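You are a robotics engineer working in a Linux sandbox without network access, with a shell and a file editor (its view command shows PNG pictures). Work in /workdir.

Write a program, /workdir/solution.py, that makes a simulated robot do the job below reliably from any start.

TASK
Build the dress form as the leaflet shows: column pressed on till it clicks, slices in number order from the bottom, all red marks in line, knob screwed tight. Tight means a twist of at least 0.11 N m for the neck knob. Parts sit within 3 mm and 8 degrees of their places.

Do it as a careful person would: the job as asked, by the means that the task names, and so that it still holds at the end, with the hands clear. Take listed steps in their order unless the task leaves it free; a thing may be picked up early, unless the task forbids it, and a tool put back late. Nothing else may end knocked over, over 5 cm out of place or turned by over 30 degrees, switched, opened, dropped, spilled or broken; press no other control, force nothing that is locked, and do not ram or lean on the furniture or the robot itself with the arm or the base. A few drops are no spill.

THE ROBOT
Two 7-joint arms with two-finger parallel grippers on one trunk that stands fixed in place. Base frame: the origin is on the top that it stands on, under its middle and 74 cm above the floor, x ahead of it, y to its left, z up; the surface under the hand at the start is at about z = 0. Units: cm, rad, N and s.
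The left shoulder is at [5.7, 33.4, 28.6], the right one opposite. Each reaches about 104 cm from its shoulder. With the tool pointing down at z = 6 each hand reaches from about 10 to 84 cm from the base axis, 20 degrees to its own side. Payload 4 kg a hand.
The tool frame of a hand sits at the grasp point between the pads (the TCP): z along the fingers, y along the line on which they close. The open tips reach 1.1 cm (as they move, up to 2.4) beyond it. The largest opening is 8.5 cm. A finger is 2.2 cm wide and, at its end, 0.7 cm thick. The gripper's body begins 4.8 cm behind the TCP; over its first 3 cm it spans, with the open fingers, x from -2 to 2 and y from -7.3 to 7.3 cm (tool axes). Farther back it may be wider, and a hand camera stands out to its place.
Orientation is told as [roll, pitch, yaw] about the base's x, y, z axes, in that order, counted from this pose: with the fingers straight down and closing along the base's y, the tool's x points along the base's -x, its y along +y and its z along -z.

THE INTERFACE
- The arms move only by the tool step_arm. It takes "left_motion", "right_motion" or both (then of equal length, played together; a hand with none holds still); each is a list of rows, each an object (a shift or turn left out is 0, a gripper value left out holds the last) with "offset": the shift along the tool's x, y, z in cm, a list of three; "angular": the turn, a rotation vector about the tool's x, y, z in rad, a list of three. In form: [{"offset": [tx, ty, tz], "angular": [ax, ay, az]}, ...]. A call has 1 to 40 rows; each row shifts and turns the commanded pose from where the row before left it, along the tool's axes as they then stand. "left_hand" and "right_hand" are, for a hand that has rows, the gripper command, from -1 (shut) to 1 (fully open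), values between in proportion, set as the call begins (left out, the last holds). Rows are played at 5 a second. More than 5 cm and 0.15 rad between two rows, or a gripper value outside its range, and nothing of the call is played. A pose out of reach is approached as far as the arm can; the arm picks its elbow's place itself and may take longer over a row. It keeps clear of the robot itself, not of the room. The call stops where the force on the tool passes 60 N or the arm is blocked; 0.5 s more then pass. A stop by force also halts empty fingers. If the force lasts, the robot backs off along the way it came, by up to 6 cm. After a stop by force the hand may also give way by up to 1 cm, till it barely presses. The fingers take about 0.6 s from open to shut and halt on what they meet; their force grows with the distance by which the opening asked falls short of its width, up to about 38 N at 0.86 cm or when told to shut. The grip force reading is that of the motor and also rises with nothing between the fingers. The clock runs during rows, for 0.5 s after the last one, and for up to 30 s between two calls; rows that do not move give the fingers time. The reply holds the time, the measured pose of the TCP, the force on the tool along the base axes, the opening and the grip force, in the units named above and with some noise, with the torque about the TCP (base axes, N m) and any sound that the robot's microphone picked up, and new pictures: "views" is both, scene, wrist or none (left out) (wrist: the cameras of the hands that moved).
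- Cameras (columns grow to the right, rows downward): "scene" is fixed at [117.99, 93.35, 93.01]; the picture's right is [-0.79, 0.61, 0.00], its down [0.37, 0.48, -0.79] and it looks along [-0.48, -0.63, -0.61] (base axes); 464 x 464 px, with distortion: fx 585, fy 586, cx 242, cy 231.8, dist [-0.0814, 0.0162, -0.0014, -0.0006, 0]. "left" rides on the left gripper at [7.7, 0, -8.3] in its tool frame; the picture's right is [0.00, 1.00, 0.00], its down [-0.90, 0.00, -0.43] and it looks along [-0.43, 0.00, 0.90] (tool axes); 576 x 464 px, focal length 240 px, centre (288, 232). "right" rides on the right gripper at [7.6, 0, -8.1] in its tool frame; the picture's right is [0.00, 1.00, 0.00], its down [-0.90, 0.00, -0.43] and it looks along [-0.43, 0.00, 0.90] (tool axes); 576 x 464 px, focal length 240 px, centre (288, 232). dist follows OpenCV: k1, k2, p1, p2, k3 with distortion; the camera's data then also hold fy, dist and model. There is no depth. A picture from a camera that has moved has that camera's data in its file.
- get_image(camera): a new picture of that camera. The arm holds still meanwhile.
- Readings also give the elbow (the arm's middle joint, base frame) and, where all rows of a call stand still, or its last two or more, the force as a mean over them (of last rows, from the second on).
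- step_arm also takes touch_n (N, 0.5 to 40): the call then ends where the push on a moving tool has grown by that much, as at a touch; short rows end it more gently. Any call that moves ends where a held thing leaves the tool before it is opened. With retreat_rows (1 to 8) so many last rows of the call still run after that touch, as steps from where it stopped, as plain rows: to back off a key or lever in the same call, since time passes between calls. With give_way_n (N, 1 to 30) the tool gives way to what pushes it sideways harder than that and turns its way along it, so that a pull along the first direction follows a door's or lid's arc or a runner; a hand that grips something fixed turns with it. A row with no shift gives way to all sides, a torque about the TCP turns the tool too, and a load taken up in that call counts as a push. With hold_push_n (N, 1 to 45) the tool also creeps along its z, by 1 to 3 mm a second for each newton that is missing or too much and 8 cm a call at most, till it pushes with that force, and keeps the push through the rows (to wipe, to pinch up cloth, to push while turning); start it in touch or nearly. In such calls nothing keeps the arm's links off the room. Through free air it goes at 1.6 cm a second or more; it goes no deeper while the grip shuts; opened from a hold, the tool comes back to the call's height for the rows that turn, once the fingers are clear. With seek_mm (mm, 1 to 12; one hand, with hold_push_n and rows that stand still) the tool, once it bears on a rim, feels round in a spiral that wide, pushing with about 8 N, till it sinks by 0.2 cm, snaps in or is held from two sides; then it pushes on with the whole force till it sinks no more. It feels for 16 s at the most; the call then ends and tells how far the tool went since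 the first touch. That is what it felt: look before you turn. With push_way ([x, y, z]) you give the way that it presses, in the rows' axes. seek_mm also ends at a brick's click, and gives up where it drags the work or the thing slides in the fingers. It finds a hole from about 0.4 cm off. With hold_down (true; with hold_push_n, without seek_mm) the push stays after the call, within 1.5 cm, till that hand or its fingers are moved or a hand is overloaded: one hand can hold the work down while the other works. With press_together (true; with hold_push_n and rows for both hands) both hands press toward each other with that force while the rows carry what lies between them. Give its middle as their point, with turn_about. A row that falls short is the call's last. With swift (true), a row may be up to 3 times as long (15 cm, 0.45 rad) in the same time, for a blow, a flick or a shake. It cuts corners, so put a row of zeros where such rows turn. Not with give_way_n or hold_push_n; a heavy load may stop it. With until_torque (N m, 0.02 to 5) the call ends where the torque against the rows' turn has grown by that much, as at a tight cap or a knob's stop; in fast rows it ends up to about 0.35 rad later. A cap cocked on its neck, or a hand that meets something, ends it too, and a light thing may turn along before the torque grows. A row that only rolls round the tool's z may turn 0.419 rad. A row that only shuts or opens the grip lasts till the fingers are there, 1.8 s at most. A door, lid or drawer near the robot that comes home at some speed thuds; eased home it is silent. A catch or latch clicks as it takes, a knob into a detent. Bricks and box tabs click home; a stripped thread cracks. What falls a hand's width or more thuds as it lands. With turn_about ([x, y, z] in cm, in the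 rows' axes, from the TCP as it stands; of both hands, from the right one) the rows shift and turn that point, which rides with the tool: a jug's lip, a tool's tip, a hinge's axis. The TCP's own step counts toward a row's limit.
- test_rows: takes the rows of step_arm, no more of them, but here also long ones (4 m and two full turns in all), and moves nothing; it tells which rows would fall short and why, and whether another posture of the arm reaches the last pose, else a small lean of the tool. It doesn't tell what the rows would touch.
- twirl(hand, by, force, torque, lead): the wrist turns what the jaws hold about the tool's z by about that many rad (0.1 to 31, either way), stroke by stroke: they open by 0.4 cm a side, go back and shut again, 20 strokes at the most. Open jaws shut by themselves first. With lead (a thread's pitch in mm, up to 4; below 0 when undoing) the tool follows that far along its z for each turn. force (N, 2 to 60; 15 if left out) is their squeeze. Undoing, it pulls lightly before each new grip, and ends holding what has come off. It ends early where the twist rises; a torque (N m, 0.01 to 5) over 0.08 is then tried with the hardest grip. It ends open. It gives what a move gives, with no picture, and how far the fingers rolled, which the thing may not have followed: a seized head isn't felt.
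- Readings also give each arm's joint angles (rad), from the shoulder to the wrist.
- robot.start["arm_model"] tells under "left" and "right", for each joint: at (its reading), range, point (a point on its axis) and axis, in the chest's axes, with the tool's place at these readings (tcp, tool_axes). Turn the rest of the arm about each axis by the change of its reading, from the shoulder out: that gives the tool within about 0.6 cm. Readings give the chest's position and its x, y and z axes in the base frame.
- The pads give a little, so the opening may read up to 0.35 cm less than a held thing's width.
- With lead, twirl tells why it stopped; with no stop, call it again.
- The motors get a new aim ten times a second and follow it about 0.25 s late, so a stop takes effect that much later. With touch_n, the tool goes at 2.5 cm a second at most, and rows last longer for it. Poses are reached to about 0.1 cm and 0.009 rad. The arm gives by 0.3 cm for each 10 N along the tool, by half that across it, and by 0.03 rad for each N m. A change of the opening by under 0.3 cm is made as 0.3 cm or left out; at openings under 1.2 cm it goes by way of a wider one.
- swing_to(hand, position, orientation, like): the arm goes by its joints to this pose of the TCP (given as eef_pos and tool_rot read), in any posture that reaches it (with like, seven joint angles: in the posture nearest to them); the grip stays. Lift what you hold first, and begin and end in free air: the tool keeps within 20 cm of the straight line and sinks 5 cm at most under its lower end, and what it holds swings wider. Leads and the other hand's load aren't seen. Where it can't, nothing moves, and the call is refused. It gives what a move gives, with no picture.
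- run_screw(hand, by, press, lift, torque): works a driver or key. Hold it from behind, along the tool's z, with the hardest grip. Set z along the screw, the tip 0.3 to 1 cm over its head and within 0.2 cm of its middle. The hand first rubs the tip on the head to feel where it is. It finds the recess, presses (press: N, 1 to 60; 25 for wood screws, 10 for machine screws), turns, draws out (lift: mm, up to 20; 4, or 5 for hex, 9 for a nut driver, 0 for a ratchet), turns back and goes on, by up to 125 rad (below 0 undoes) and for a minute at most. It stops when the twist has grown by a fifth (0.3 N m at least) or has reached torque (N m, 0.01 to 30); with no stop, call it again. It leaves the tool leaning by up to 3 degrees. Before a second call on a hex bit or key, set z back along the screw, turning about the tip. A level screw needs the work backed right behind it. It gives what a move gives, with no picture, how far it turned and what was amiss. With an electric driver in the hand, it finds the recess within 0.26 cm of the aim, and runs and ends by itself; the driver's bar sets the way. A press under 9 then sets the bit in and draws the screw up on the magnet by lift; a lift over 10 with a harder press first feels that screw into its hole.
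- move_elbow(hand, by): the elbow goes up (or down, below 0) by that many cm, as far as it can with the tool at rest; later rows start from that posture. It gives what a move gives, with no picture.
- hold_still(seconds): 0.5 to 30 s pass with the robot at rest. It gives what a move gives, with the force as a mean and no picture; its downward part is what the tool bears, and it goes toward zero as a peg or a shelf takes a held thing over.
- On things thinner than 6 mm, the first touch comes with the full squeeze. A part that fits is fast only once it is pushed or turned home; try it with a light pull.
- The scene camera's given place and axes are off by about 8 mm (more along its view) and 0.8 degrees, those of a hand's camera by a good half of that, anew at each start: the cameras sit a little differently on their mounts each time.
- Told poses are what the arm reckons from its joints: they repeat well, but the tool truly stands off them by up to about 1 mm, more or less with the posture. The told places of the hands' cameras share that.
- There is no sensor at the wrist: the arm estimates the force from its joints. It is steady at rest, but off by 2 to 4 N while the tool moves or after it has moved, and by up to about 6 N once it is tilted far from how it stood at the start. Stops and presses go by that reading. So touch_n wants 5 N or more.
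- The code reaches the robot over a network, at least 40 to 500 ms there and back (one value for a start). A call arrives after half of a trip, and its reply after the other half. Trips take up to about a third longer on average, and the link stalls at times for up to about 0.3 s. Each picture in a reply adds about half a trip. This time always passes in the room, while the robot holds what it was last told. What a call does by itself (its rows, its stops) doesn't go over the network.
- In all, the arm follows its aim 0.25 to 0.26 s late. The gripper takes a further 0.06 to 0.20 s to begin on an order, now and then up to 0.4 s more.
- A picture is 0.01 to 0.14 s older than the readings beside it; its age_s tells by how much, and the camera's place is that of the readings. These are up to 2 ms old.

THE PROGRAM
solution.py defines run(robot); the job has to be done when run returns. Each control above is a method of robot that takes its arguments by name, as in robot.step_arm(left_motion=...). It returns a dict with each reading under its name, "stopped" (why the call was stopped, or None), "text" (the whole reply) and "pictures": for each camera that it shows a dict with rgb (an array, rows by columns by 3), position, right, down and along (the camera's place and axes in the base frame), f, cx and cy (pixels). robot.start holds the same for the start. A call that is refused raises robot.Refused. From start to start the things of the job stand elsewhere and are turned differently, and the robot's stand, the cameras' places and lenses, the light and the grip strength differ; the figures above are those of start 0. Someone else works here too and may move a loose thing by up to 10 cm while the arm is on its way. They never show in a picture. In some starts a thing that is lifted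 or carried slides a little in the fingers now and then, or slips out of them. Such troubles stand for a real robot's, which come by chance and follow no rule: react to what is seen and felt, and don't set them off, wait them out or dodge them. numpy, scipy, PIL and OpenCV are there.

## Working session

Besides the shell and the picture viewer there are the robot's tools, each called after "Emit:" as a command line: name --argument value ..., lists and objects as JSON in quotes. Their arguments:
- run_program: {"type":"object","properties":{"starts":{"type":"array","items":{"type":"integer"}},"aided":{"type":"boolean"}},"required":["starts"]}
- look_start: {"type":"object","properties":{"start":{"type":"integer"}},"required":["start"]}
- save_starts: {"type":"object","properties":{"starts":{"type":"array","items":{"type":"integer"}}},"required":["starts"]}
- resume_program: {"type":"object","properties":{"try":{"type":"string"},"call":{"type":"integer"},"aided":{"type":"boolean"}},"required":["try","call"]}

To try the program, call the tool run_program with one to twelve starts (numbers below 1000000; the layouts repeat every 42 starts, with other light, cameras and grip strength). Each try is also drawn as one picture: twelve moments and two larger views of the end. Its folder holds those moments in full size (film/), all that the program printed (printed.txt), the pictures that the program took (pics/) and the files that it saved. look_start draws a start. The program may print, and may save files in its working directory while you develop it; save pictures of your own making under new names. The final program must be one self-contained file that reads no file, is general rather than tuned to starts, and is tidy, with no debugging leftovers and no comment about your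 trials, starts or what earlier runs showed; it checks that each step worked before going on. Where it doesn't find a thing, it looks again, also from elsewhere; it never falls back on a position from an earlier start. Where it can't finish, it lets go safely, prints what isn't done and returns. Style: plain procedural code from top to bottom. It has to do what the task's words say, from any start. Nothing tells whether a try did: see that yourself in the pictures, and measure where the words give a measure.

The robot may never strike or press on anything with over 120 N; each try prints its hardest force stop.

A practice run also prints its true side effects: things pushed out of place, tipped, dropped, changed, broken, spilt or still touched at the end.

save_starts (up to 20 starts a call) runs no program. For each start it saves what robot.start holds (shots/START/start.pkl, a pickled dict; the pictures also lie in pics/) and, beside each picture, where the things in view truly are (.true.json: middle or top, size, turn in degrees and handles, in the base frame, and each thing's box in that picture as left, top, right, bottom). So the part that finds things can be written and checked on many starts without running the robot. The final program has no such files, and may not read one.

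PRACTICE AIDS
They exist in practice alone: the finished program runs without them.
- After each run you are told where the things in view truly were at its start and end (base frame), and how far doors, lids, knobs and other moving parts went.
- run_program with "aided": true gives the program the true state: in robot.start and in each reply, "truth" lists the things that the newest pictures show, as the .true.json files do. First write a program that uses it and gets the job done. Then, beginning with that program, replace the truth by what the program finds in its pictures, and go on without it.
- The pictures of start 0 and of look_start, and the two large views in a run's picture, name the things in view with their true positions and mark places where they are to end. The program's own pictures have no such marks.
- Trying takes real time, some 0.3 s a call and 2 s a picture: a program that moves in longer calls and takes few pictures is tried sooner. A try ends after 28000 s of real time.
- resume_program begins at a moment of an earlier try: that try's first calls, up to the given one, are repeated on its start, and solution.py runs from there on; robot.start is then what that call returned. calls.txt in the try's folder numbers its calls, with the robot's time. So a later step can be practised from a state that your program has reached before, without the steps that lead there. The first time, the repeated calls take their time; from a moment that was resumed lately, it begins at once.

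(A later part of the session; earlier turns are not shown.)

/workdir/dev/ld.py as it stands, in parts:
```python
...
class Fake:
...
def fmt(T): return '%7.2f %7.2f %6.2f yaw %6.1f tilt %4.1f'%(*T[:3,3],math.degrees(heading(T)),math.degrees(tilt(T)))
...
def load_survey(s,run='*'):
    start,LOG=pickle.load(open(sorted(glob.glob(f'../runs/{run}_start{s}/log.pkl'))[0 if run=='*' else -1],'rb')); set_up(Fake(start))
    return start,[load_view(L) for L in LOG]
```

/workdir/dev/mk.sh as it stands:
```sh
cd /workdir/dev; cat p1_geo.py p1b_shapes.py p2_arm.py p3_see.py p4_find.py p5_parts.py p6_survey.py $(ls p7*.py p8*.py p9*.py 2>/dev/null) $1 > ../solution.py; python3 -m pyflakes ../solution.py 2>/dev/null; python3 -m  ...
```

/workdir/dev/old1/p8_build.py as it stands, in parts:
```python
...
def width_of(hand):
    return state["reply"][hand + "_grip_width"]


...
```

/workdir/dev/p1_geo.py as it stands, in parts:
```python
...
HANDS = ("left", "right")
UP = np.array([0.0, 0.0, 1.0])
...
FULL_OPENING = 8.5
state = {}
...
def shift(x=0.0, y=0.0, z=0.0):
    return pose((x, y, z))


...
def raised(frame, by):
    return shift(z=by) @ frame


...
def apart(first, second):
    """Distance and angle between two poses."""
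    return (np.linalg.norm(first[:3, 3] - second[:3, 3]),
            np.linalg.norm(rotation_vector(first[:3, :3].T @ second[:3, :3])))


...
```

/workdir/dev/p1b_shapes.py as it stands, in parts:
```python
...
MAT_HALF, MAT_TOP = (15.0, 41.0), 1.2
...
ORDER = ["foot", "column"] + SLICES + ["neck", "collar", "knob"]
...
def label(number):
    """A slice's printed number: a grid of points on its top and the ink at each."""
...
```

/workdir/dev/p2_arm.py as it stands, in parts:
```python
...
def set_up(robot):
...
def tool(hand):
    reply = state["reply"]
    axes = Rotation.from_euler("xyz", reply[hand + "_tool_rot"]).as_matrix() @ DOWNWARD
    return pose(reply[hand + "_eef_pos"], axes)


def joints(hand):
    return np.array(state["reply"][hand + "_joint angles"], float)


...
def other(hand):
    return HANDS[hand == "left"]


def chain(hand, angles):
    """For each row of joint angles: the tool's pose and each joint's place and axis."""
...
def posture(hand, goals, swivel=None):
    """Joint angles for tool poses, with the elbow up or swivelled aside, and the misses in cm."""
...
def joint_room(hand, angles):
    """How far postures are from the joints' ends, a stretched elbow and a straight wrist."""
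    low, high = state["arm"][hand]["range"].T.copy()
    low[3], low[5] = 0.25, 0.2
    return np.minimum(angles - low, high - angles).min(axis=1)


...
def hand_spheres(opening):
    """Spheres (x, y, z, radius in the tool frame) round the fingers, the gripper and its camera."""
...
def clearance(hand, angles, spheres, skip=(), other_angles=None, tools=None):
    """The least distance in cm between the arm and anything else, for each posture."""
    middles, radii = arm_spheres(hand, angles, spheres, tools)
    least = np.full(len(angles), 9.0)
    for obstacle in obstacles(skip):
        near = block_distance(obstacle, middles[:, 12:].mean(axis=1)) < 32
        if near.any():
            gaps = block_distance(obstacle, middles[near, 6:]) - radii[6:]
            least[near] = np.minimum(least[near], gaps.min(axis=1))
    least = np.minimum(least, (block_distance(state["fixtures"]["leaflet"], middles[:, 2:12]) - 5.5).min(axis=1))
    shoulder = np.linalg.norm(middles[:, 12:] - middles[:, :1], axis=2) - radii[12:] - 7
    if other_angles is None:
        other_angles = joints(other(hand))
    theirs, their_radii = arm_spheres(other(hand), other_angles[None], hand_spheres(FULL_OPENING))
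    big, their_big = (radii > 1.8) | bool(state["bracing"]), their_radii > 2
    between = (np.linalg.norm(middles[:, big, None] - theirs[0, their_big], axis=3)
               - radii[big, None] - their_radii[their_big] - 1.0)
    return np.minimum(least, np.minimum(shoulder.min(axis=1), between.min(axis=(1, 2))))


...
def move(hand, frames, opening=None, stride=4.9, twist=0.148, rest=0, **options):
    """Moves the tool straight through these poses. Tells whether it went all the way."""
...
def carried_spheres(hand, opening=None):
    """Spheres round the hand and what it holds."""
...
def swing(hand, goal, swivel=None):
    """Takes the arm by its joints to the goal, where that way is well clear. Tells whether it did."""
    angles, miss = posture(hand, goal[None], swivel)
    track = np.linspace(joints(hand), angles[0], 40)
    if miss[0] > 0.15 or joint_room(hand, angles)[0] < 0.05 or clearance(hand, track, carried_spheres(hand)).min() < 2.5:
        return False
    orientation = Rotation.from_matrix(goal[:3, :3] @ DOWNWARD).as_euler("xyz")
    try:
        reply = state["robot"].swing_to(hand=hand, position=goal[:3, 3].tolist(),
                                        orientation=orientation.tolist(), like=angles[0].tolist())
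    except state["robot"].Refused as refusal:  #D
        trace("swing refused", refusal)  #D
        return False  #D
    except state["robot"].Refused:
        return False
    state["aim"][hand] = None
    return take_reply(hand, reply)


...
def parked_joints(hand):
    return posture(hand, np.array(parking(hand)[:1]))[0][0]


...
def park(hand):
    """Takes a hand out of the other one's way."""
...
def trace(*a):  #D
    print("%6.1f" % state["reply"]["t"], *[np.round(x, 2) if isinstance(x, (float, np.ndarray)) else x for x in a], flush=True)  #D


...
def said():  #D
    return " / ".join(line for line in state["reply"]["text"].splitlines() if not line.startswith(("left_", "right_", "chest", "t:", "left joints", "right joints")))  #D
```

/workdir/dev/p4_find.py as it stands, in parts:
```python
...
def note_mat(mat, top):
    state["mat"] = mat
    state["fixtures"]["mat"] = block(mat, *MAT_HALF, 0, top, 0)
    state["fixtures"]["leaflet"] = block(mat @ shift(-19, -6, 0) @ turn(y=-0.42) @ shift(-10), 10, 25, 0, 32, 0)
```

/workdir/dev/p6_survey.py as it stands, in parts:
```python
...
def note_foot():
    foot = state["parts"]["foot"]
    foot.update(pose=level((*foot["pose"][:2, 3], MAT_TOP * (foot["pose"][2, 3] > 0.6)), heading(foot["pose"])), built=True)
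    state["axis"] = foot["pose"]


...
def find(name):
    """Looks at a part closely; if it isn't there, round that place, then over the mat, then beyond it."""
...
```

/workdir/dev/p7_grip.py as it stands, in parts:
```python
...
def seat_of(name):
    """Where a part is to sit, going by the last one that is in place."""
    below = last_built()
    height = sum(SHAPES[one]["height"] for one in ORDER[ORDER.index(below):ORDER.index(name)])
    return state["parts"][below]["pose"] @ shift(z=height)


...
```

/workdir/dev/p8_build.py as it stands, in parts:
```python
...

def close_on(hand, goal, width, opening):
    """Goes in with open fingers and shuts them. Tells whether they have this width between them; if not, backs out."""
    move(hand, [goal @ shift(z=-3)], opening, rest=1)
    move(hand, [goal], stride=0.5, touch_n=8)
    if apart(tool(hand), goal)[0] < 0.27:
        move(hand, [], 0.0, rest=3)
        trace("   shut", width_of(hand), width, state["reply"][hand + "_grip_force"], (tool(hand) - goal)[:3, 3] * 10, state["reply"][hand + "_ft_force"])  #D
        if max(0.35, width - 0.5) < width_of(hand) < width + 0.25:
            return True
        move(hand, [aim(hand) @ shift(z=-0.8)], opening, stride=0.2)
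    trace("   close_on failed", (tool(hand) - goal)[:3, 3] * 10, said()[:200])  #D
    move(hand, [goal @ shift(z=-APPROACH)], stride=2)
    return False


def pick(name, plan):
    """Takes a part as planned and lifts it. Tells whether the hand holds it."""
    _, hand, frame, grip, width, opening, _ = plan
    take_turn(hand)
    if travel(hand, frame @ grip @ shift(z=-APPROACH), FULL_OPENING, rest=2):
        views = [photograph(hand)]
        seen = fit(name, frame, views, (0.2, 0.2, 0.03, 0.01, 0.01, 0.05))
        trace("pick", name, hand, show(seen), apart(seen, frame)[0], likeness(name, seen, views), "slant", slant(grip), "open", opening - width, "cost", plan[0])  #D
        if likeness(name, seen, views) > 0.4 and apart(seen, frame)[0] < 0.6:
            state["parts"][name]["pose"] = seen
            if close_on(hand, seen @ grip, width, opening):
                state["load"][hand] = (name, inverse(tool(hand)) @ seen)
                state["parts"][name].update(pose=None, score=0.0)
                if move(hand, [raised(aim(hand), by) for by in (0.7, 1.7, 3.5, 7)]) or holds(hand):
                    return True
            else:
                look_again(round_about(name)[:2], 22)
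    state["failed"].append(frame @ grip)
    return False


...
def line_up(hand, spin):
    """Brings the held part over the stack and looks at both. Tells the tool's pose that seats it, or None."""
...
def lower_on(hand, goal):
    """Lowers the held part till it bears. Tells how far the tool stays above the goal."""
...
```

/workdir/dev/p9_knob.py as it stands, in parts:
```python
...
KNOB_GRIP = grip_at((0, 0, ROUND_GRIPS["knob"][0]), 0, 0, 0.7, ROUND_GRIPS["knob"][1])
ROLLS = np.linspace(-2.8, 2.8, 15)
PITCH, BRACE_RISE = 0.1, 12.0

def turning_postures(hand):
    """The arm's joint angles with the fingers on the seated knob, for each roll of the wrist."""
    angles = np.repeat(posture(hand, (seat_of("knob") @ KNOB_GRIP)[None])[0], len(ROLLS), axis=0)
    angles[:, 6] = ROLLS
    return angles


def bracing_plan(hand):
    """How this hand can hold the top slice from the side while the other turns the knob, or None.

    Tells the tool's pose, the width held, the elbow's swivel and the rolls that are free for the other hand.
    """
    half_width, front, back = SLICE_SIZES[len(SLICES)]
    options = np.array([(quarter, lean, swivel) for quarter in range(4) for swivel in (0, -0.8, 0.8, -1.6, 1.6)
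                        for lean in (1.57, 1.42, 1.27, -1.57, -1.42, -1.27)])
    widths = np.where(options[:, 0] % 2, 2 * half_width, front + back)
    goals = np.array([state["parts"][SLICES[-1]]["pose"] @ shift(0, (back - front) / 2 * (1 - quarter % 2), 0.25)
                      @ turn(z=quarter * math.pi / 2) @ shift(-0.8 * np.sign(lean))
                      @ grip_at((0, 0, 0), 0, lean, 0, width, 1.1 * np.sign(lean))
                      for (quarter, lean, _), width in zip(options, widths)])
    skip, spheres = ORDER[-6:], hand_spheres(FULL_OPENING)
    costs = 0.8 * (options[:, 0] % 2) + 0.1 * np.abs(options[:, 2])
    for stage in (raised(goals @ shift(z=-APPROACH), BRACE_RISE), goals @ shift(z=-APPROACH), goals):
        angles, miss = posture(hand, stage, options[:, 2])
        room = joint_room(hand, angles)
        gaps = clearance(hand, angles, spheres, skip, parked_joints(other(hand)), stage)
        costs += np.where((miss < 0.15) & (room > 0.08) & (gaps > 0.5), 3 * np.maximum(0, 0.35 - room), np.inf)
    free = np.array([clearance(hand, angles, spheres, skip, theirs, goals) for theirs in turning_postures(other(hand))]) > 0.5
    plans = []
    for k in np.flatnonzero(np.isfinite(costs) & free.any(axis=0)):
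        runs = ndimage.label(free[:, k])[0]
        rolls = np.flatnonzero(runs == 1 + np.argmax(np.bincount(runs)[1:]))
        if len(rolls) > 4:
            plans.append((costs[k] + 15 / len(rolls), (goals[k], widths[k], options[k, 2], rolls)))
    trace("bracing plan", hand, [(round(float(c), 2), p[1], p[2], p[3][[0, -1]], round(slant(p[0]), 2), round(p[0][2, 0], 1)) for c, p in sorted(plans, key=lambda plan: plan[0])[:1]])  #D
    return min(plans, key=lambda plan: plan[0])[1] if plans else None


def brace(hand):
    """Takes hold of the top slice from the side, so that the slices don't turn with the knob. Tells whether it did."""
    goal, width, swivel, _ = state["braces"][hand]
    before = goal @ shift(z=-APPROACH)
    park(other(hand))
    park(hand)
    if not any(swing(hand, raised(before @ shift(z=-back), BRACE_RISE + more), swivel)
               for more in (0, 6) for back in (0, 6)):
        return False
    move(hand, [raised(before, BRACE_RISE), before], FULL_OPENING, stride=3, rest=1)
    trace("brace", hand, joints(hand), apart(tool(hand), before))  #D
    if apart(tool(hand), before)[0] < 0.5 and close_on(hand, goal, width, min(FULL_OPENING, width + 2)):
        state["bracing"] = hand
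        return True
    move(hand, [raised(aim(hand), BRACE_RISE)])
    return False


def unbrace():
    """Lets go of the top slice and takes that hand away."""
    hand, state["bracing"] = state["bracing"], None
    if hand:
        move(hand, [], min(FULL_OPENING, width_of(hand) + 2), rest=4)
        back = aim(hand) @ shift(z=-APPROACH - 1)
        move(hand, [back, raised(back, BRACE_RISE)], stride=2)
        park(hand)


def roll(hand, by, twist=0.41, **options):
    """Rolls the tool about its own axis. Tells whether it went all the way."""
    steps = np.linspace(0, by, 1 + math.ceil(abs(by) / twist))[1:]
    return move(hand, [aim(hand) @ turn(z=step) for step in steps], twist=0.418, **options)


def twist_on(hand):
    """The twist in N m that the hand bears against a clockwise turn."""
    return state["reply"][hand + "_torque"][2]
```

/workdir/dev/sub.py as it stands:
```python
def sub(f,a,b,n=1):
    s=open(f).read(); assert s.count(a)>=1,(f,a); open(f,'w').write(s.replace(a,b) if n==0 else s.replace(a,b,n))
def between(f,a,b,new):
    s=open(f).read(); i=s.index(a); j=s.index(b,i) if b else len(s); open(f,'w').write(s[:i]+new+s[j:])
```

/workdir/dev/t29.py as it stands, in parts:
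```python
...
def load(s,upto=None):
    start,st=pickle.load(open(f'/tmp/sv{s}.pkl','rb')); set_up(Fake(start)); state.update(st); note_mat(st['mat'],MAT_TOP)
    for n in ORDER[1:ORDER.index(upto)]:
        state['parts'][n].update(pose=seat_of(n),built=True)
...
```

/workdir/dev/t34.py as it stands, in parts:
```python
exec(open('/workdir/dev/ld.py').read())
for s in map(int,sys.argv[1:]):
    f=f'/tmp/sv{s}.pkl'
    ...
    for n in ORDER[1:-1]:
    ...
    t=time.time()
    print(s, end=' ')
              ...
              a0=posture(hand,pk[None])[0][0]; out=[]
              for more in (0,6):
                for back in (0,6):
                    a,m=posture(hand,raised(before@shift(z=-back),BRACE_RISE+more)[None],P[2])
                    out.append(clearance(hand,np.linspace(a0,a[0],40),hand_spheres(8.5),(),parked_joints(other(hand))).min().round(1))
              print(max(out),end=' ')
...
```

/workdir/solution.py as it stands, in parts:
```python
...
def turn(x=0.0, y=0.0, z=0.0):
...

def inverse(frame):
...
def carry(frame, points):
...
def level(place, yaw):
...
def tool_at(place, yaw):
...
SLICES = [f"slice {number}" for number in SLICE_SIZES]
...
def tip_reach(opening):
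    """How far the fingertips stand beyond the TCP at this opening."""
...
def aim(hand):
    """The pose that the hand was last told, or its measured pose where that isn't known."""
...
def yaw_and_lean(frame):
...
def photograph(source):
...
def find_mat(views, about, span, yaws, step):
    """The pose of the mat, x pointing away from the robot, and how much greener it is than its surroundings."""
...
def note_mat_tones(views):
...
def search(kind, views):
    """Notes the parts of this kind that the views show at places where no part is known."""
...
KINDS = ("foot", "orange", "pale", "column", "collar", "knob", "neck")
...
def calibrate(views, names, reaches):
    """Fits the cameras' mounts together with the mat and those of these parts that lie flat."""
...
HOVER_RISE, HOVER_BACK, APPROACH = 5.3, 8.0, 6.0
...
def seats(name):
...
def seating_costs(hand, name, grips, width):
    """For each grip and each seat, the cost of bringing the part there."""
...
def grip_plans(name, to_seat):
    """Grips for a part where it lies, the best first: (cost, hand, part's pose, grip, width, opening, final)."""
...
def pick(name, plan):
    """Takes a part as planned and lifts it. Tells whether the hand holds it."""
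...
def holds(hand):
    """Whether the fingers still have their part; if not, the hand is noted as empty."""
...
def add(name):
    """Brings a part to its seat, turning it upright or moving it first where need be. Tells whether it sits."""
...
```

```bash
cd /workdir/dev; cat > ed3.py <<'EOF'
from sub import *
sub('p2_arm.py','other_angles[None], hand_spheres(FULL_OPENING))','other_angles[None], hand_spheres(3.5))')
sub('p2_arm.py','their_radii > 2','their_radii > 1.8')
sub('p2_arm.py','''    track = np.linspace(joints(hand), angles[0], 40)
    if miss[0] > 0.15 or joint_room(hand, angles)[0] < 0.05 or clearance(hand, track, carried_spheres(hand)).min() < 2.5:
''','''    gaps = clearance(hand, np.linspace(joints(hand), angles[0], 40), carried_spheres(hand))
    if miss[0] > 0.15 or joint_room(hand, angles)[0] < 0.05 or gaps.min() < np.clip(min(gaps[0], gaps[-1]) - 0.3, 1, 3):
''')
between('p9_knob.py','        costs += np.where((miss','    trace("bracing plan"','''        costs += np.where((miss < 0.15) & (room > 0.08) & (gaps > 1.0),
                          3 * np.maximum(0, 0.35 - room) + 0.3 * np.maximum(0, 2.5 - gaps), np.inf)
    gaps = np.array([clearance(hand, angles, spheres, skip, theirs, goals) for theirs in turning_postures(other(hand))])
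    plans = []
    for k in np.flatnonzero(np.isfinite(costs) & (gaps > 1.0).any(axis=0)):
        runs = ndimage.label(gaps[:, k] > 1.0)[0]
        rolls = np.flatnonzero(runs == 1 + np.argmax(np.bincount(runs)[1:]))
        if len(rolls) > 4:
            cost = costs[k] + 15 / len(rolls) + 0.4 * max(0, 3 - gaps[rolls, k].min())
            plans.append((cost, (goals[k], widths[k], options[k, 2], rolls)))
''')
EOF
python3 ed3.py;  OMP_NUM_THREADS=1 python3 t34.py 0 1 2 4 5 9 15 | sed 's/np.float64//g'; grep -n "" ../runs/011_start3/calls.txt | sed -n 452,470p
```

```text
0    0.0 bracing plan left [(1.09, (3.23), (-0.8), array([ 0, 14]), 1.57, (-1.0))]
9.0 9.0 9.0 9.0 9.0 9.0 9.0 
   0.0 bracing plan right [(1.01, (3.23), (0.0), array([ 0, 14]), 1.57, (-1.0))]
9.0 9.0 9.0 9.0 9.0 9.0 9.0 
1.362689733505249 1.0000011249980143
1    0.0 bracing plan left [(2.15, (6.56), (-1.6), array([ 0, 14]), 1.57, (-1.0))]
9.0 9.0 9.0 9.0 9.0 9.0 9.0 
   0.0 bracing plan right [(4.85, (6.56), (0.0), array([1, 5]), 1.27, (-1.0))]
5.1 4.4 7.2 4.2 4.9 6.2 4.3 
1.423943042755127 1.000000099998978
2    0.0 bracing plan left []
   0.0 bracing plan right [(2.45, (3.23), (-1.6), array([ 0, 14]), 1.42, (-1.0))]
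5.0 5.0 5.0 5.0 5.0 5.0 5.0 
1.1719696521759033 1.0000001849989377
4    0.0 bracing plan left []
   0.0 bracing plan right [(1.9, (3.23), (1.6), array([ 0, 14]), 1.57, (-1.0))]
0.7 0.7 0.7 0.7 0.7 0.7 0.7 
1.2099125385284424 1.0000015699977256
5    0.0 bracing plan left [(1.01, (3.23), (0.0), array([ 0, 14]), 1.57, (-1.0))]
9.0 9.0 9.0 9.0 9.0 9.0 9.0 
   0.0 bracing plan right [(1.01, (3.23), (0.0), array([ 0, 14]), 1.57, (-1.0))]
9.0 9.0 9.0 9.0 9.0 9.0 9.0 
1.5964369773864746 1.0000005199983755
9    0.0 bracing plan left [(3.69, (6.56), (-1.6), array([ 0, 14]), 1.57, (-1.0))]
9.0 9.0 9.0 9.0 9.0 9.0 9.0 
   0.0 bracing plan right [(2.68, (3.23), (-1.6), array([ 0, 14]), 1.42, (-1.0))]
4.7 4.7 4.7 4.7 4.7 4.7 4.7 
1.611851692199707 1.0000026649953888
15    0.0 bracing plan left [(1.01, (3.23), (0.0), array([ 0, 14]), 1.57, (-1.0))]
9.0 9.0 9.0 9.0 9.0 9.0 9.0 
   0.0 bracing plan right [(1.01, (3.23), (0.0), array([ 0, 14]), 1.57, (-1.0))]
9.0 9.0 9.0 9.0 9.0 9.0 9.0 
1.6333398818969727 1.0000003699986304
452:452 868.9 s step_arm
453:453 869.3 s get_image
454:454 873.2 s step_arm
455:455 875.6 s step_arm
456:456 876.0 s get_image
457:457 878.7 s step_arm
458:458 879.1 s get_image
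459:459 883.1 s step_arm
460:460 883.6 s get_image
461:461 885.2 s step_arm
462:462 887.3 s step_arm
463:463 889.2 s step_arm
464:464 890.5 s step_arm
465:465 891.8 s step_arm
466:466 895.2 s step_arm
467:467 895.6 s get_image
468:468 897.1 s step_arm
469:469 898.5 s step_arm
470:470 899.7 s step_arm
```

```bash
cd /workdir/dev; cat > t35.py <<'EOF'
exec(open('/workdir/dev/ld.py').read())
s=4
start,st=pickle.load(open(f'/tmp/sv{s}.pkl','rb')); set_up(Fake(start)); state.update(st); note_mat(st['mat'],MAT_TOP); note_foot()
for n in ORDER[1:-1]:
    p=state['parts'][n]; p['pose']=seat_of(n); p['built']=True
hand='right'; P=bracing_plan(hand); before=P[0]@shift(z=-APPROACH)
a0=parked_joints(hand); a,m=posture(hand,raised(before,BRACE_RISE)[None],P[2]); print(a0,a)
tr=np.linspace(a0,a[0],20); fr,pts,_=chain(hand,tr)
print(clearance(hand,tr,hand_spheres(8.5),(),parked_joints('left')).round(1)); print(clearance(hand,tr,hand_spheres(8.5),ORDER,parked_joints('left')).round(1)); print(fr[:,:3,3].round(0).T); print(pts[-1].round(0)); print(fr[-1].round(2))
EOF
OMP_NUM_THREADS=1 python3 t35.py
```

```text
   0.0 bracing plan right [(1.9, np.float64(3.23), np.float64(1.6), array([ 0, 14]), 1.57, np.float64(-1.0))]
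[-0.474  0.359  0.003  1.309 -0.001  1.474  1.219] [[1.646 1.14  0.849 1.01  0.741 1.694 1.279]]
[ 6.2  4.3  2.5  1.1  0.4  0.9  2.4  4.2  6.2  8.3  8.8  8.   7.3  4.6  1.6 -1.7 -1.   2.7  4.7  2.1]
[6.2 4.3 2.5 1.1 0.4 0.9 2.4 4.2 6.2 8.3 8.8 8.  7.3 6.7 6.2 5.7 5.3 4.9 4.7 2.1]
[[ 47.  48.  50.  51.  52.  53.  54.  55.  56.  56.  57.  57.  57.  56.  56.  55.  53.  50.  47.  44.]
 [-54. -52. -50. -48. -46. -44. -42. -39. -36. -33. -30. -27. -23. -19. -15. -10.  -6.  -1.   3.   8.]
 [ 34.  33.  31.  30.  29.  28.  28.  27.  27.  27.  27.  28.  28.  29.  30.  31.  32.  33.  35.  36.]]
[[  6. -33.  16.]
 [  7. -33.  29.]
 [  6. -14.  37.]
 [  4.   5.  46.]
 [ 16.  21.  39.]
 [ 22.  30.  36.]
 [ 34.  18.  36.]]
[[-0.    0.7   0.71 43.68]
 [ 0.    0.71 -0.7   7.79]
 [-1.    0.   -0.   36.27]
 [ 0.    0.    0.    1.  ]]
```

```bash
cd /workdir/dev; cat > t35.py <<'EOF'
exec(open('/workdir/dev/ld.py').read())
src=open('p9_knob.py').read()
src=src.replace("plans.append((cost,","print('   ',hand,options[k],'cost %.2f room %.2f gap %.1f'%(cost,room[k],gaps[rolls,k].min()),rolls[[0,-1]],angles[k].round(1)) if cost<4.2 else 0; plans.append((cost,").replace('    trace("bracing plan"','    0 and trace("bracing plan"')
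exec(src)
for s in map(int,sys.argv[1:]):
    start,st=pickle.load(open(f'/tmp/sv{s}.pkl','rb')); set_up(Fake(start)); state.update(st); note_mat(st['mat'],MAT_TOP); note_foot()
    for n in ORDER[1:-1]:
        p=state['parts'][n]; p['pose']=seat_of(n); p['built']=True
    print(s)
    for hand in HANDS: bracing_plan(hand)
EOF
OMP_NUM_THREADS=1 python3 t35.py 1 2 4
```

```text
1
    left [ 1.   -1.57 -0.8 ] cost 2.84 room 0.37 gap 2.5 [ 0 14] [-0.3  1.1 -0.4  1.4 -0.9  1.7 -0.7]
    left [ 1.   -1.42 -0.8 ] cost 2.98 room 0.45 gap 1.4 [ 0 14] [-0.3  1.  -0.4  1.4 -0.9  1.6 -0.8]
    left [ 1.   -1.57 -1.6 ] cost 2.15 room 0.55 gap 2.5 [ 0 14] [-0.5  1.2 -0.7  1.4 -0.7  1.5 -0.9]
    left [ 1.   -1.42 -1.6 ] cost 2.61 room 0.62 gap 1.4 [ 0 14] [-0.5  1.1 -0.8  1.4 -0.6  1.4 -1. ]
    left [ 3.    1.57 -0.8 ] cost 3.28 room 0.37 gap 1.4 [ 0 14] [-0.3  1.1 -0.4  1.4 -0.9  1.7  2.4]
    left [ 3.    1.57 -1.6 ] cost 2.59 room 0.55 gap 1.4 [ 0 14] [-0.5  1.2 -0.7  1.4 -0.7  1.5  2.2]
2
    right [ 0.   -1.42 -1.6 ] cost 2.45 room 0.44 gap 2.0 [ 0 14] [-0.   1.3 -0.8  1.  -0.5  1.6 -1.1]
    right [ 0.   -1.27 -1.6 ] cost 3.99 room 0.49 gap 1.1 [ 5 10] [-0.   1.2 -0.8  1.  -0.5  1.5 -1.2]
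4
    right [0.   1.57 0.8 ] cost 2.43 room 0.35 gap 1.9 [ 0 14] [ 1.4  1.2  0.4  1.2  1.   1.7 -2.3]
    right [0.   1.57 1.6 ] cost 2.06 room 0.53 gap 1.9 [ 0 14] [ 1.6  1.3  0.8  1.2  0.7  1.5 -2.1]
    right [0.   1.42 1.6 ] cost 3.77 room 0.59 gap 1.1 [ 5 10] [ 1.6  1.2  0.8  1.2  0.6  1.5 -2. ]
    right [ 2.   -1.57  0.8 ] cost 1.99 room 0.35 gap 3.0 [ 0 14] [1.4 1.2 0.4 1.2 1.  1.7 0.9]
    right [ 2.   -1.42  0.8 ] cost 2.36 room 0.43 gap 2.0 [ 0 14] [1.4 1.1 0.4 1.2 0.9 1.6 0.9]
    right [ 2.   -1.27  0.8 ] cost 3.76 room 0.50 gap 1.2 [ 5 10] [1.4 1.  0.4 1.2 0.8 1.5 1. ]
    right [ 2.   -1.57  1.6 ] cost 1.90 room 0.53 gap 2.3 [ 0 14] [1.6 1.3 0.8 1.2 0.7 1.5 1. ]
    right [ 2.   -1.42  1.6 ] cost 1.92 room 0.59 gap 2.0 [ 0 14] [1.6 1.2 0.8 1.2 0.6 1.5 1.1]
    right [ 2.   -1.27  1.6 ] cost 3.49 room 0.64 gap 1.2 [ 5 10] [1.6 1.1 0.8 1.2 0.5 1.4 1.2]
```

```bash
cd /workdir/dev; cat > ed4.py <<'EOF'
from sub import *
between('p8_build.py','def close_on','def pick','''def close_on(hand, goal, width, opening, back):
    """Goes in with open fingers and shuts them. Tells whether they hold this width; if not, goes the way back."""
    move(hand, [shift(*3 * back) @ goal], opening, rest=1)
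    move(hand, [goal], stride=0.5, touch_n=8)
    if apart(tool(hand), goal)[0] < 0.27:
        move(hand, [], 0.0, rest=3)
        trace("   shut", width_of(hand), width, state["reply"][hand + "_grip_force"], (tool(hand) - goal)[:3, 3] * 10, state["reply"][hand + "_ft_force"])  #D
        if max(0.35, width - 0.5) < width_of(hand) < width + 0.25:
            return True
        move(hand, [shift(*0.8 * back) @ aim(hand)], opening, stride=0.2)
    trace("   close_on failed", (tool(hand) - goal)[:3, 3] * 10, said()[:200])  #D
    move(hand, [shift(*APPROACH * back) @ goal], stride=2)
    return False


''')
sub('p8_build.py','close_on(hand, seen @ grip, width, opening)','close_on(hand, seen @ grip, width, opening, -(seen @ grip)[:3, 2])')
between('p9_knob.py','    skip, spheres = ORDER','    trace("bracing plan"','''    skip, spheres = ORDER[-6:], hand_spheres(6.0)
    costs = 0.8 * (options[:, 0] % 2) + 0.1 * np.abs(options[:, 2])
    for stage in (raised(goals, BRACE_RISE), goals):
        angles, miss = posture(hand, stage, options[:, 2])
        room = joint_room(hand, angles)
        gaps = clearance(hand, angles, spheres, skip, parked_joints(other(hand)), stage)
        across = np.maximum(0, angles[:, 0] * (1 if hand == "right" else -1) - 0.9)
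        costs += np.where((miss < 0.15) & (room > 0.07) & (gaps > 1.0),
                          2 * np.maximum(0, 0.3 - room) + 0.3 * np.maximum(0, 2.5 - gaps) + 3 * across, np.inf)
    gaps = np.array([clearance(hand, angles, spheres, skip, theirs, goals) for theirs in turning_postures(other(hand))])
    plans = []
    for k in np.flatnonzero(np.isfinite(costs) & (gaps > 0.3).any(axis=0)):
        runs = ndimage.label(gaps[:, k] > min(1.0, gaps[:, k].max() - 0.7))[0]
        rolls = np.flatnonzero(runs == 1 + np.argmax(np.bincount(runs)[1:]))
        if len(rolls) > 4:
            cost = costs[k] + 10 / len(rolls) + 0.6 * max(0, 2.5 - gaps[rolls, k].min())
            plans.append((cost, (goals[k], widths[k], options[k, 2], rolls)))
''')
between('p9_knob.py','    before = goal @','def roll','''    park(other(hand))
    park(hand)
    if any(swing(hand, raised(goal, BRACE_RISE + more), swivel) for more in (0, 5, 10)):
        move(hand, [raised(goal, 6)], FULL_OPENING, rest=1)
        trace("brace", hand, joints(hand), apart(tool(hand), raised(goal, 6)))  #D
        if apart(tool(hand), raised(goal, 6))[0] < 0.5 and close_on(hand, goal, width, min(FULL_OPENING, width + 2.5), UP):
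            state["bracing"] = hand
            return True
        move(hand, [raised(goal, BRACE_RISE)])
        park(hand)
    return False


def unbrace():
    """Lets go of the top slice and takes that hand away."""
    hand, state["bracing"] = state["bracing"], None
    if hand:
        move(hand, [], min(FULL_OPENING, width_of(hand) + 2.5), rest=4)
        move(hand, [raised(aim(hand), by) for by in (1, 3, 6, BRACE_RISE)])
        park(hand)


''')
sub('p9_knob.py','for lean in (1.57, 1.42, 1.27, -1.57, -1.42, -1.27)','for lean in (1.57, 1.42, -1.57, -1.42, -1.27)')
sub('t34.py','''              for more in (0,6):
                for back in (0,6):
                    a,m=posture(hand,raised(before@shift(z=-back),BRACE_RISE+more)[None],P[2])
''','''              for more in (0,5,10):
                    a,m=posture(hand,raised(P[0],BRACE_RISE+more)[None],P[2])
''')
EOF
python3 ed4.py; OMP_NUM_THREADS=1 python3 t35.py 1 2 4 9 12 18 | awk '/^[0-9]/{n=0;print;next} {print}' | sort -s -k1,1 -t'c' | head -0; OMP_NUM_THREADS=1 python3 t35.py 4 9 ; OMP_NUM_THREADS=1 python3 t34.py 1 2 4 9 12 18 | sed 's/np.float64//g'
```

```text
4
    left [ 1.   -1.42 -0.8 ] cost 2.92 room 0.18 gap 1.4 [ 0 14] [-0.   1.2 -0.4  0.9 -0.8  1.9 -1. ]
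    left [ 1.   -1.57 -1.6 ] cost 2.14 room 0.24 gap 2.3 [ 0 14] [-0.2  1.4 -0.8  0.9 -0.6  1.8 -1.1]
    left [ 1.   -1.42 -1.6 ] cost 2.51 room 0.30 gap 1.4 [ 0 14] [-0.2  1.3 -0.8  0.9 -0.5  1.7 -1.2]
    left [ 1.   -1.27 -1.6 ] cost 4.02 room 0.35 gap 1.0 [5 9] [-0.2  1.2 -0.8  1.  -0.4  1.7 -1.2]
    left [ 3.    1.57 -1.6 ] cost 2.64 room 0.24 gap 1.5 [ 0 14] [-0.2  1.4 -0.8  0.9 -0.6  1.8  2. ]
    right [0.   1.57 0.  ] cost 3.84 room 0.15 gap 1.9 [ 0 14] [ 1.2  1.2 -0.   1.2  1.3  1.9 -2.4]
    right [ 0.   -1.42 -0.8 ] cost 1.70 room 0.19 gap 2.0 [ 0 14] [ 0.1  1.2 -0.4  0.8 -0.8  1.9 -1.1]
    right [ 0.   -1.27 -0.8 ] cost 3.05 room 0.25 gap 1.1 [ 5 10] [ 0.1  1.2 -0.4  0.9 -0.7  1.8 -1.1]
    right [ 0.   -1.42 -1.6 ] cost 1.66 room 0.30 gap 1.8 [ 0 14] [-0.1  1.3 -0.8  0.8 -0.5  1.7 -1.2]
    right [ 0.   -1.27 -1.6 ] cost 2.84 room 0.35 gap 1.1 [ 5 10] [-0.1  1.3 -0.8  0.9 -0.4  1.7 -1.2]
    right [ 2.   -1.57  0.  ] cost 3.51 room 0.15 gap 2.4 [ 0 14] [ 1.2  1.2 -0.   1.2  1.3  1.9  0.8]
    right [ 2.   -1.42  0.  ] cost 3.40 room 0.23 gap 2.0 [ 0 14] [ 1.2  1.1 -0.   1.2  1.2  1.8  0.8]
    right [ 2.   -1.57  0.8 ] cost 4.02 room 0.35 gap 2.4 [ 0 14] [1.4 1.2 0.4 1.2 1.  1.7 0.9]
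9
    left [ 1.   -1.57 -0.8 ] cost 2.44 room 0.16 gap 2.3 [ 0 14] [-0.1  1.2 -0.4  1.1 -0.8  1.9 -0.9]
    left [ 1.   -1.42 -0.8 ] cost 2.73 room 0.23 gap 1.4 [ 0 14] [-0.1  1.1 -0.4  1.2 -0.7  1.8 -0.9]
    left [ 1.   -1.57 -1.6 ] cost 1.91 room 0.31 gap 2.3 [ 0 14] [-0.3  1.3 -0.8  1.1 -0.5  1.7 -1. ]
    left [ 1.   -1.42 -1.6 ] cost 2.38 room 0.37 gap 1.4 [ 0 14] [-0.3  1.2 -0.8  1.2 -0.5  1.7 -1.1]
    left [ 3.    1.57 -0.8 ] cost 2.98 room 0.16 gap 1.4 [ 0 14] [-0.1  1.2 -0.4  1.1 -0.8  1.9  2.3]
    left [ 3.    1.57 -1.6 ] cost 2.45 room 0.31 gap 1.4 [ 0 14] [-0.3  1.3 -0.8  1.1 -0.5  1.7  2.1]
    right [ 0.   -1.27  0.  ] cost 3.17 room 0.20 gap 1.1 [ 5 10] [ 0.3  1.1  0.   1.  -1.   1.8 -0.9]
    right [ 0.   -1.57 -0.8 ] cost 1.52 room 0.22 gap 2.1 [ 0 14] [ 0.1  1.3 -0.4  1.  -0.9  1.8 -1. ]
    right [ 0.   -1.42 -0.8 ] cost 1.27 room 0.29 gap 2.0 [ 0 14] [ 0.1  1.2 -0.4  1.  -0.8  1.8 -1. ]
    right [ 0.   -1.27 -0.8 ] cost 2.73 room 0.36 gap 1.1 [ 5 10] [ 0.1  1.1 -0.4  1.  -0.7  1.7 -1. ]
    right [ 0.   -1.42 -1.6 ] cost 1.14 room 0.42 gap 2.0 [ 0 14] [-0.   1.3 -0.8  1.  -0.5  1.6 -1.2]
    right [ 0.   -1.27 -1.6 ] cost 2.66 room 0.48 gap 1.1 [ 5 10] [-0.   1.2 -0.8  1.  -0.4  1.6 -1.2]
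    right [ 2.   -1.42  0.  ] cost 4.20 room 0.16 gap 2.0 [ 0 14] [ 1.3  1.1 -0.   1.1  1.1  1.9  0.9]
    right [ 2.    1.57 -0.8 ] cost 1.67 room 0.22 gap 1.9 [ 0 14] [ 0.1  1.3 -0.4  1.  -0.9  1.8  2.2]
1    0.0 bracing plan left [(1.74, (6.56), (-0.8), array([ 0, 14]), 1.57, (-1.0))]
9.0 9.0 9.0 9.0 9.0 9.0 9.0 
   0.0 bracing plan right [(1.85, (6.56), (0.0), array([ 0, 14]), 1.57, (-1.0))]
4.5 3.4 6.5 3.3 3.9 5.5 3.3 
1.245534896850586 1.000000099998978
2    0.0 bracing plan left [(1.95, (6.56), (-1.6), array([ 0, 14]), 1.57, (-1.0))]
9.0 9.0 9.0 9.0 9.0 9.0 9.0 
   0.0 bracing plan right [(1.13, (3.23), (-1.6), array([ 0, 14]), 1.42, (-1.0))]
6.3 5.7 6.6 5.9 6.6 6.6 5.7 
1.2389659881591797 1.0000001849989377
4    0.0 bracing plan left [(2.14, (6.56), (-1.6), array([ 0, 14]), 1.57, (-1.0))]
9.0 9.0 9.0 9.0 9.0 9.0 9.0 
   0.0 bracing plan right [(1.66, (3.23), (-1.6), array([ 0, 14]), 1.42, (-1.0))]
3.5 3.0 4.5 3.0 3.6 4.0 3.0 
1.2280709743499756 1.0000015699977256
9    0.0 bracing plan left [(1.91, (6.56), (-1.6), array([ 0, 14]), 1.57, (-1.0))]
9.0 9.0 9.0 9.0 9.0 9.0 9.0 
   0.0 bracing plan right [(1.14, (3.23), (-1.6), array([ 0, 14]), 1.42, (-1.0))]
6.2 5.7 6.4 5.8 6.4 6.4 5.7 
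1.2217442989349365 1.0000026649953888
12    0.0 bracing plan left [(2.14, (6.56), (-1.6), array([ 0, 14]), 1.57, (-1.0))]
9.0 9.0 9.0 9.0 9.0 9.0 9.0 
   0.0 bracing plan right [(1.66, (3.23), (-1.6), array([ 0, 14]), 1.42, (-1.0))]
3.6 3.0 4.5 3.1 3.6 4.0 3.0 
1.230682611465454 1.000002924994676
18    0.0 bracing plan left [(2.16, (6.56), (-1.6), array([ 0, 14]), 1.57, (-1.0))]
9.0 9.0 9.0 9.0 9.0 9.0 9.0 
   0.0 bracing plan right [(1.6, (3.23), (-1.6), array([ 0, 14]), 1.42, (-1.0))]
3.5 3.0 4.4 3.0 3.5 3.9 2.9 
1.258014440536499 1.0000008199986277
```

```bash
cd /workdir/dev; cat > ed5.py <<'EOF'
from sub import *
between('p9_knob.py','def turning_postures','def bracing_plan','''def rolled(angles):
    """A posture with each of the rolls of the wrist's last joint."""
    return np.c_[np.tile(angles[:6], (len(ROLLS), 1)), ROLLS]


def turning_postures(hand):
    return rolled(posture(hand, (seat_of("knob") @ KNOB_GRIP)[None])[0][0])


def free_run(gaps):
    """Which rolls make up the longest run that keeps the hands apart, given the gap at each."""
    runs = ndimage.label(gaps > min(1.0, gaps.max() - 0.7))[0]
    return runs == 1 + np.argmax(np.bincount(runs)[1:])


def free_rolls(hand, postures):
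    """The least and the greatest roll at which the turning hand stays clear of the other."""
    return ROLLS[free_run(clearance(hand, postures, hand_spheres(3.5), ORDER))][[0, -1]]


''')
sub('p9_knob.py',"the width held, the elbow's swivel and the rolls that are free for the other hand.","the width held and the elbow's swivel.")
between('p9_knob.py','    plans = []','def brace','''    for k in range(len(costs)):
        free = gaps[free_run(gaps[:, k]), k]
        costs[k] += 10 / len(free) + 0.6 * max(0, 2.5 - free.min()) if len(free) > 4 and free.min() > 0 else np.inf
    k = np.argmin(costs)
    trace("bracing plan", hand, costs[k], options[k])  #D
    return (goals[k], widths[k], options[k, 2]) if np.isfinite(costs[k]) else None


''')
sub('p9_knob.py','goal, width, swivel, _ = state','goal, width, swivel = state')
between('p9_knob.py','def twist_on',None,'''def twist_on(hand):
    """The twist in N m that the hand bears against a clockwise turn."""
    return state["reply"][hand + "_torque"][2]


def start_thread(hand):
    """Sets the held knob on the stud and turns it on a little. Tells whether it then stands a light pull."""
    in_hand = state["load"][hand][1]
    low, high = free_rolls(hand, turning_postures(hand))
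    rolls = posture(hand, seats("knob") @ inverse(in_hand))[0][:, 6]
    costs = seating_costs(hand, "knob", inverse(in_hand)[None], width_of(hand))[0]
    spin = np.argmin(costs + 0.7 * rolls + 20 * ((rolls < low) | (rolls > high))) * math.pi / 4
    for offset in OFFSETS:
        goal = line_up(hand, spin) if holds(hand) else None
        if goal is None:
            break
        lower_on(hand, shift(*offset) @ goal)
        axis, by = shift(*offset) @ seat_of("knob"), free_rolls(hand, rolled(joints(hand)))[1] - joints(hand)[6]
        move(hand, [axis @ turn(z=-step) @ inverse(axis) @ aim(hand) for step in np.arange(0.14, by, 0.14)],
             rest=1, hold_push_n=5)
        trace("   first turn", by, joints(hand), (tool(hand) - goal)[:3, 3] * 10, state["reply"][hand + "_ft_force"], state["reply"][hand + "_torque"], said()[:200])  #D
        bearing = tool(hand)
        caught = not move(hand, [raised(bearing, 1.0)], stride=0.15, touch_n=9)
        trace("   pull", caught, (tool(hand) - bearing)[:3, 3] * 10, state["reply"][hand + "_ft_force"], said()[:200])  #D
        if caught and holds(hand):
            return True
    return False
''')
EOF
python3 ed5.py
cat > e9.py <<'EOF'


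def run(robot):
    import pickle
    start, st = pickle.load(open('/workdir/dev/st3.pkl', 'rb')) if False else pickle.loads(BLOB)
    now = robot.start
    class R:
        Refused = robot.Refused
        def __getattr__(self, k): return getattr(robot, k)
    r = R(); r.start = start
    set_up(r); state.update(st); state["reply"] = now
    note_mat(st["mat"], MAT_TOP); note_foot()
    for n in ORDER[1:-1]:
        state["parts"][n].update(pose=seat_of(n), built=True)
        if n == "slice 14":
            state["parts"][n]["pose"] = level((56.6, 11.7, 22.9), math.radians(91))
    state["braces"] = {hand: bracing_plan(hand) for hand in HANDS}
    assert find("knob")
    plan = grip_plans("knob")[0]
    assert pick("knob", plan)
    hand = plan[1]
    print(brace(other(hand)))
    photograph("scene")
    print(start_thread(hand))
    photograph("scene")
    state["load"][hand] = None
    def tell(w):
        r = state["reply"]
        trace(w, joints(hand)[6], joints(hand)[2], (tool(hand) - centre)[:3, 3] * 10, r[hand + "_ft_force"], r[hand + "_torque"], r[other(hand) + "_torque"], width_of(hand), said()[:150])
    yaw = yaw_and_lean(tool(hand))[0]
    centre = tool_at(carry(seat_of("knob"), (0, 0, 0.55 + tip_reach(2.48))), yaw)
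    move(hand, [centre], 3.4, rest=3)
    low, high = free_rolls(hand, rolled(joints(hand)))
    print(low, high)
    for stroke in range(12):
        roll(hand, low - joints(hand)[6]); tell("back")
        move(hand, [], 0.0, rest=3); tell("shut")
        if not roll(hand, high - joints(hand)[6], until_torque=0.08):
            tell("STOP")
            break
        tell("fore")
        move(hand, [], 3.4, rest=3)
    move(hand, [], rest=4); tell("rest")
    photograph("scene")
    for k in range(10):
        roll(hand, 0.06, twist=0.02, rest=3); tell("more")
    move(hand, [], 3.4, rest=4); tell("open")
    move(hand, [raised(aim(hand), 5)])
    park(hand)
    unbrace()
    photograph("scene")
EOF
cat > t36.py <<'EOF'
exec(open('/workdir/dev/t28.py').read().split("if __name__")[0])
start,V=load_survey(3,'011')
V=V[:14]
view=[v for v in V if not v['hand']][-1]; views=[v for v in V if v['hand']]
mat, contrast = find_mat([view], shift(50), 40, np.arange(-1.57, 1.57, 0.05), 1.0)
note_mat(find_mat([view], mat, 3, np.arange(-0.05, 0.051, 0.01), 0.3)[0], 7)
note_mat(find_mat(views, state["mat"], 4, np.arange(-0.05, 0.051, 0.01), 0.3)[0], MAT_TOP)
note_mat_tones(views)
calibrate(views, [], (1.0, 1.0, 0.6, 0.3, 0.2, 0.1))
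search("foot", views)
calibrate(views, ["foot"], (0.5, 0.3, 0.2, 0.1, 0.05))
for kind in KINDS: search(kind, views)
calibrate(views, ["foot"] + SLICES, (0.2, 0.1, 0.05, 0.05))
print(len(views),fmt(state['parts']['knob']['pose']),fmt(state['parts']['foot']['pose']))
start={k:start[k] for k in ('chest position','arm_model')}
open('blob3.py','w').write('\nBLOB = %r\n'%pickle.dumps((start,{k:state[k] for k in ('parts','mount','mat','tone')})))
EOF
OMP_NUM_THREADS=1 python3 t36.py; sh mk.sh "blob3.py e9.py"; python3 -m pyflakes ../solution.py
```

```text
12   44.65   49.47   1.19 yaw  -62.6 tilt  0.1   56.57   11.93   1.20 yaw   91.6 tilt  0.0
python3.13: No module named pyflakes
```

```bash
cd /workdir/dev; cat > chk.py <<'EOF'
import symtable,builtins,sys,ast,re
src=open(sys.argv[1]).read(); top=symtable.symtable(src,'s','exec')
known={s.get_name() for s in top.get_symbols() if s.is_assigned() or s.is_imported() or s.is_namespace()}|set(dir(builtins))
used=set()
def walk(t):
    for s in t.get_symbols():
        if s.is_referenced() and (s.is_global() or t is top):
            used.add(s.get_name())
            if s.get_name() not in known: print('undefined',s.get_name(),'in',t.get_name())
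        if t is not top and t.get_type()=='function' and s.is_local() and s.get_name() in defs: print('shadows',s.get_name(),'in',t.get_name())
    for c in t.get_children(): walk(c)
defs=[n.name for n in ast.parse(src).body if isinstance(n,ast.FunctionDef)]
walk(top)
print('unused:',[n for n in known-set(dir(builtins))-used if n!='run'], 'dups:',[n for n in set(defs) if defs.count(n)>1])
EOF
cat > mk.sh <<'EOF'
cd /workdir/dev; cat p1_geo.py p1b_shapes.py p2_arm.py p3_see.py p4_find.py p5_parts.py p6_survey.py p7_grip.py p8_build.py p9_knob.py $1 > ../solution.py; python3 chk.py ../solution.py
EOF
sh mk.sh "blob3.py e9.py"
```

```text
shadows slopes in slice_rests
unused: ['PITCH', 'make_room', 'label', 'slice_shape', 'twist_on', 'survey', 'mount'] dups: []
```

Emit:
resume_program --try "011_start3" --call 453

```text
start 3: the program ran to its end; ended at 985 s after 50 calls; force stops 0; side effects: none; picture: runs/012_start3/film.png
truly, at the start (base frame, cm): form foot middle [56.5, 12.0, 2.7], turned 90.0 degrees; form slice middle [53.9, 24.2, 2.2], turned 84.0 degrees; form slice middle [44.0, -0.2, 2.2], turned 97.0 degrees; form slice middle [63.7, -11.6, 2.2], turned 87.0 degrees; form slice middle [39.4, 38.3, 2.2], turned -150.0 degrees; form slice middle [64.8, -2.5, 2.2], turned 27.0 degrees; form slice middle [59.4, 48.9, 2.2], turned 138.0 degrees; form slice middle [54.1, 35.6, 2.2], turned 97.0 degrees; form slice middle [52.6, -29.4, 2.1], turned 134.0 degrees; form slice middle [66.4, 24.2, 2.2], turned -89.0 degrees; form slice middle [69.7, -21.6, 1.9], turned 82.0 degrees; form slice middle [54.1, -0.2, 2.2], turned 84.0 degrees; form slice middle [67.4, 37.6, 2.2], turned -174.0 degrees; form slice middle [42.1, 19.6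, 2.2], turned -93.0 degrees; form slice middle [52.1, -20.4, 3.4], turned 162.0 degrees; form neck middle [61.8, -26.8, 2.2], turned -41.0 degrees
truly, at the end (base frame, cm): form foot middle [56.5, 12.0, 2.7], turned 90.0 degrees; form slice middle [56.4, 12.0, 8.2], turned 90.0 degrees; form slice middle [56.3, 11.9, 9.4], turned 90.0 degrees; form slice middle [56.5, 11.9, 10.6], turned 90.0 degrees; form slice middle [56.6, 11.9, 11.8], turned 91.0 degrees; form slice middle [56.6, 11.8, 13.0], turned 91.0 degrees; form slice middle [56.7, 11.8, 14.2], turned 91.0 degrees; form slice middle [56.7, 11.8, 15.4], turned 91.0 degrees; form slice middle [56.8, 11.8, 16.6], turned 92.0 degrees; form slice middle [57.0, 11.8, 17.8], turned 92.0 degrees; form slice middle [57.0, 11.7, 19.0], turned 91.0 degrees; form slice middle [56.7, 11.7, 20.2], turned 91.0 degrees; form slice middle [56.5, 11.7, 21.4], turned 91.0 degrees; form slice middle [56.4, 11.7, 22.6], turned 91.0 degrees; form slice middle [58.0, 2.3, 2.7], turned -63.0 degrees; form neck middle [57.6, 2.1, 2.6], turned 116.0 degrees
    shut 3.24 3.23 44.2 [ 0.27 -0.1   0.28] [-3.3, 1.4, -0.1]
True
 914.6    in hand [-0.93 -1.6  -0.05] [ 7.89 15.72  8.56] 0.64
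 914.6    stack collar [56.58 11.79 26.10 yaw 90.8 tilt 0.1] [-0.23  0.87 -0.02] 0.76 off axis [ 0.05 -1.43]
 918.3    steer [-0.62  0.62 -0.  ] [ 0.62 -0.62  0.72]
 920.9    down [ 0.02 -0.42  6.82] True [0.2, 0.1, 0.6]
 928.7    first turn 4.52 [ 0.12  0.65 -0.59  1.06  0.36  1.51  2.35] [-0.78 -2.42  5.82] [-0.7, 0.0, 4.8] [0.08, 0.05, 0.12] 
 931.0    pull False [-0.4  0.6  4.4] [1.6, 0.9, -8.9] 
 932.9    stopped stopped in row 4 (right hand): the held thing left the tool; the commanded pose is now the measured one
 932.9 no glide left [ 0.21  0.65 -0.55  0.77  0.35  1.78  2.24] [56.   4.  34.5]
False
-2.8 2.8
 940.9 back -2.15 1.12 [-0.07 -0.57  0.2 ] [0.9, 0.6, 0.4] [0.02, 0.22, 0.01] [-0.18, -0.06, -0.47] 3.4 
 942.7 shut -2.14 1.12 [ 0.03 -0.17  0.2 ] [0.9, 0.8, 0.9] [-0.03, 0.22, 0.01] [-0.16, -0.06, -0.49] 2.64 
 946.4 STOP -0.23 -0.28 [ 0.23 -0.37  0.2 ] [-0.2, -0.1, 0.4] [0.03, -0.11, 0.12] [-0.23, -0.07, -0.5] 2.64 stopped in row 7 (left hand): the torque grew by the amount asked; the commanded pose is now the measured one
 948.1 rest -0.23 -0.28 [ 0.23 -0.27  0.2 ] [-0.3, -0.2, 0.2] [0.02, -0.1, 0.12] [-0.23, -0.06, -0.51] 2.64 
 950.7 more -0.17 -0.29 [ 0.23 -0.37  0.2 ] [2.2, 0.4, 0.4] [-0.1, 0.28, 0.16] [-0.22, -0.06, -0.51] 2.64 
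 952.8 more -0.12 -0.3 [ 0.13 -0.37  0.3 ] [0.2, -0.5, -0.3] [0.21, 0.05, 0.16] [-0.23, -0.06, -0.51] 2.64 
 954.9 more -0.06 -0.32 [ 0.23 -0.37  0.3 ] [0.5, -0.6, 0.1] [0.29, 0.02, 0.07] [-0.22, -0.06, -0.51] 2.64 
 957.0 more -0.0 -0.33 [ 0.33 -0.17  0.3 ] [-0.4, -0.1, -0.2] [0.08, -0.07, 0.0] [-0.22, -0.06, -0.5] 2.64 
 959.2 more 0.04 -0.34 [ 0.33 -0.27  0.4 ] [0.7, -1.4, -0.5] [0.23, 0.0, -0.08] [-0.21, -0.06, -0.51] 2.64 
 961.3 more 0.1 -0.36 [ 0.33 -0.37  0.5 ] [1.2, 0.8, -0.5] [-0.05, 0.1, -0.02] [-0.23, -0.06, -0.52] 2.64 
 963.3 more 0.16 -0.37 [ 0.23 -0.37  0.2 ] [1.5, -0.5, -0.3] [0.06, 0.17, 0.03] [-0.22, -0.06, -0.53] 2.64 
 965.5 more 0.21 -0.38 [ 0.23 -0.17  0.2 ] [1.5, 0.9, -1.2] [-0.15, 0.14, 0.04] [-0.23, -0.06, -0.53] 2.64 
 967.5 more 0.26 -0.39 [ 0.13 -0.37  0.2 ] [1.8, 0.9, -1.2] [0.01, 0.28, 0.0] [-0.21, -0.06, -0.52] 2.64 
 969.7 more 0.33 -0.41 [ 0.33 -0.27  0.1 ] [1.3, -0.2, -0.3] [-0.05, 0.13, 0.11] [-0.23, -0.06, -0.53] 2.64 
 971.6 open 0.33 -0.41 [ 0.33 -0.27  0.1 ] [1.3, -0.2, -0.5] [-0.04, 0.13, 0.11] [-0.23, -0.06, -0.52] 3.44 
 984.6    heard  thud
```

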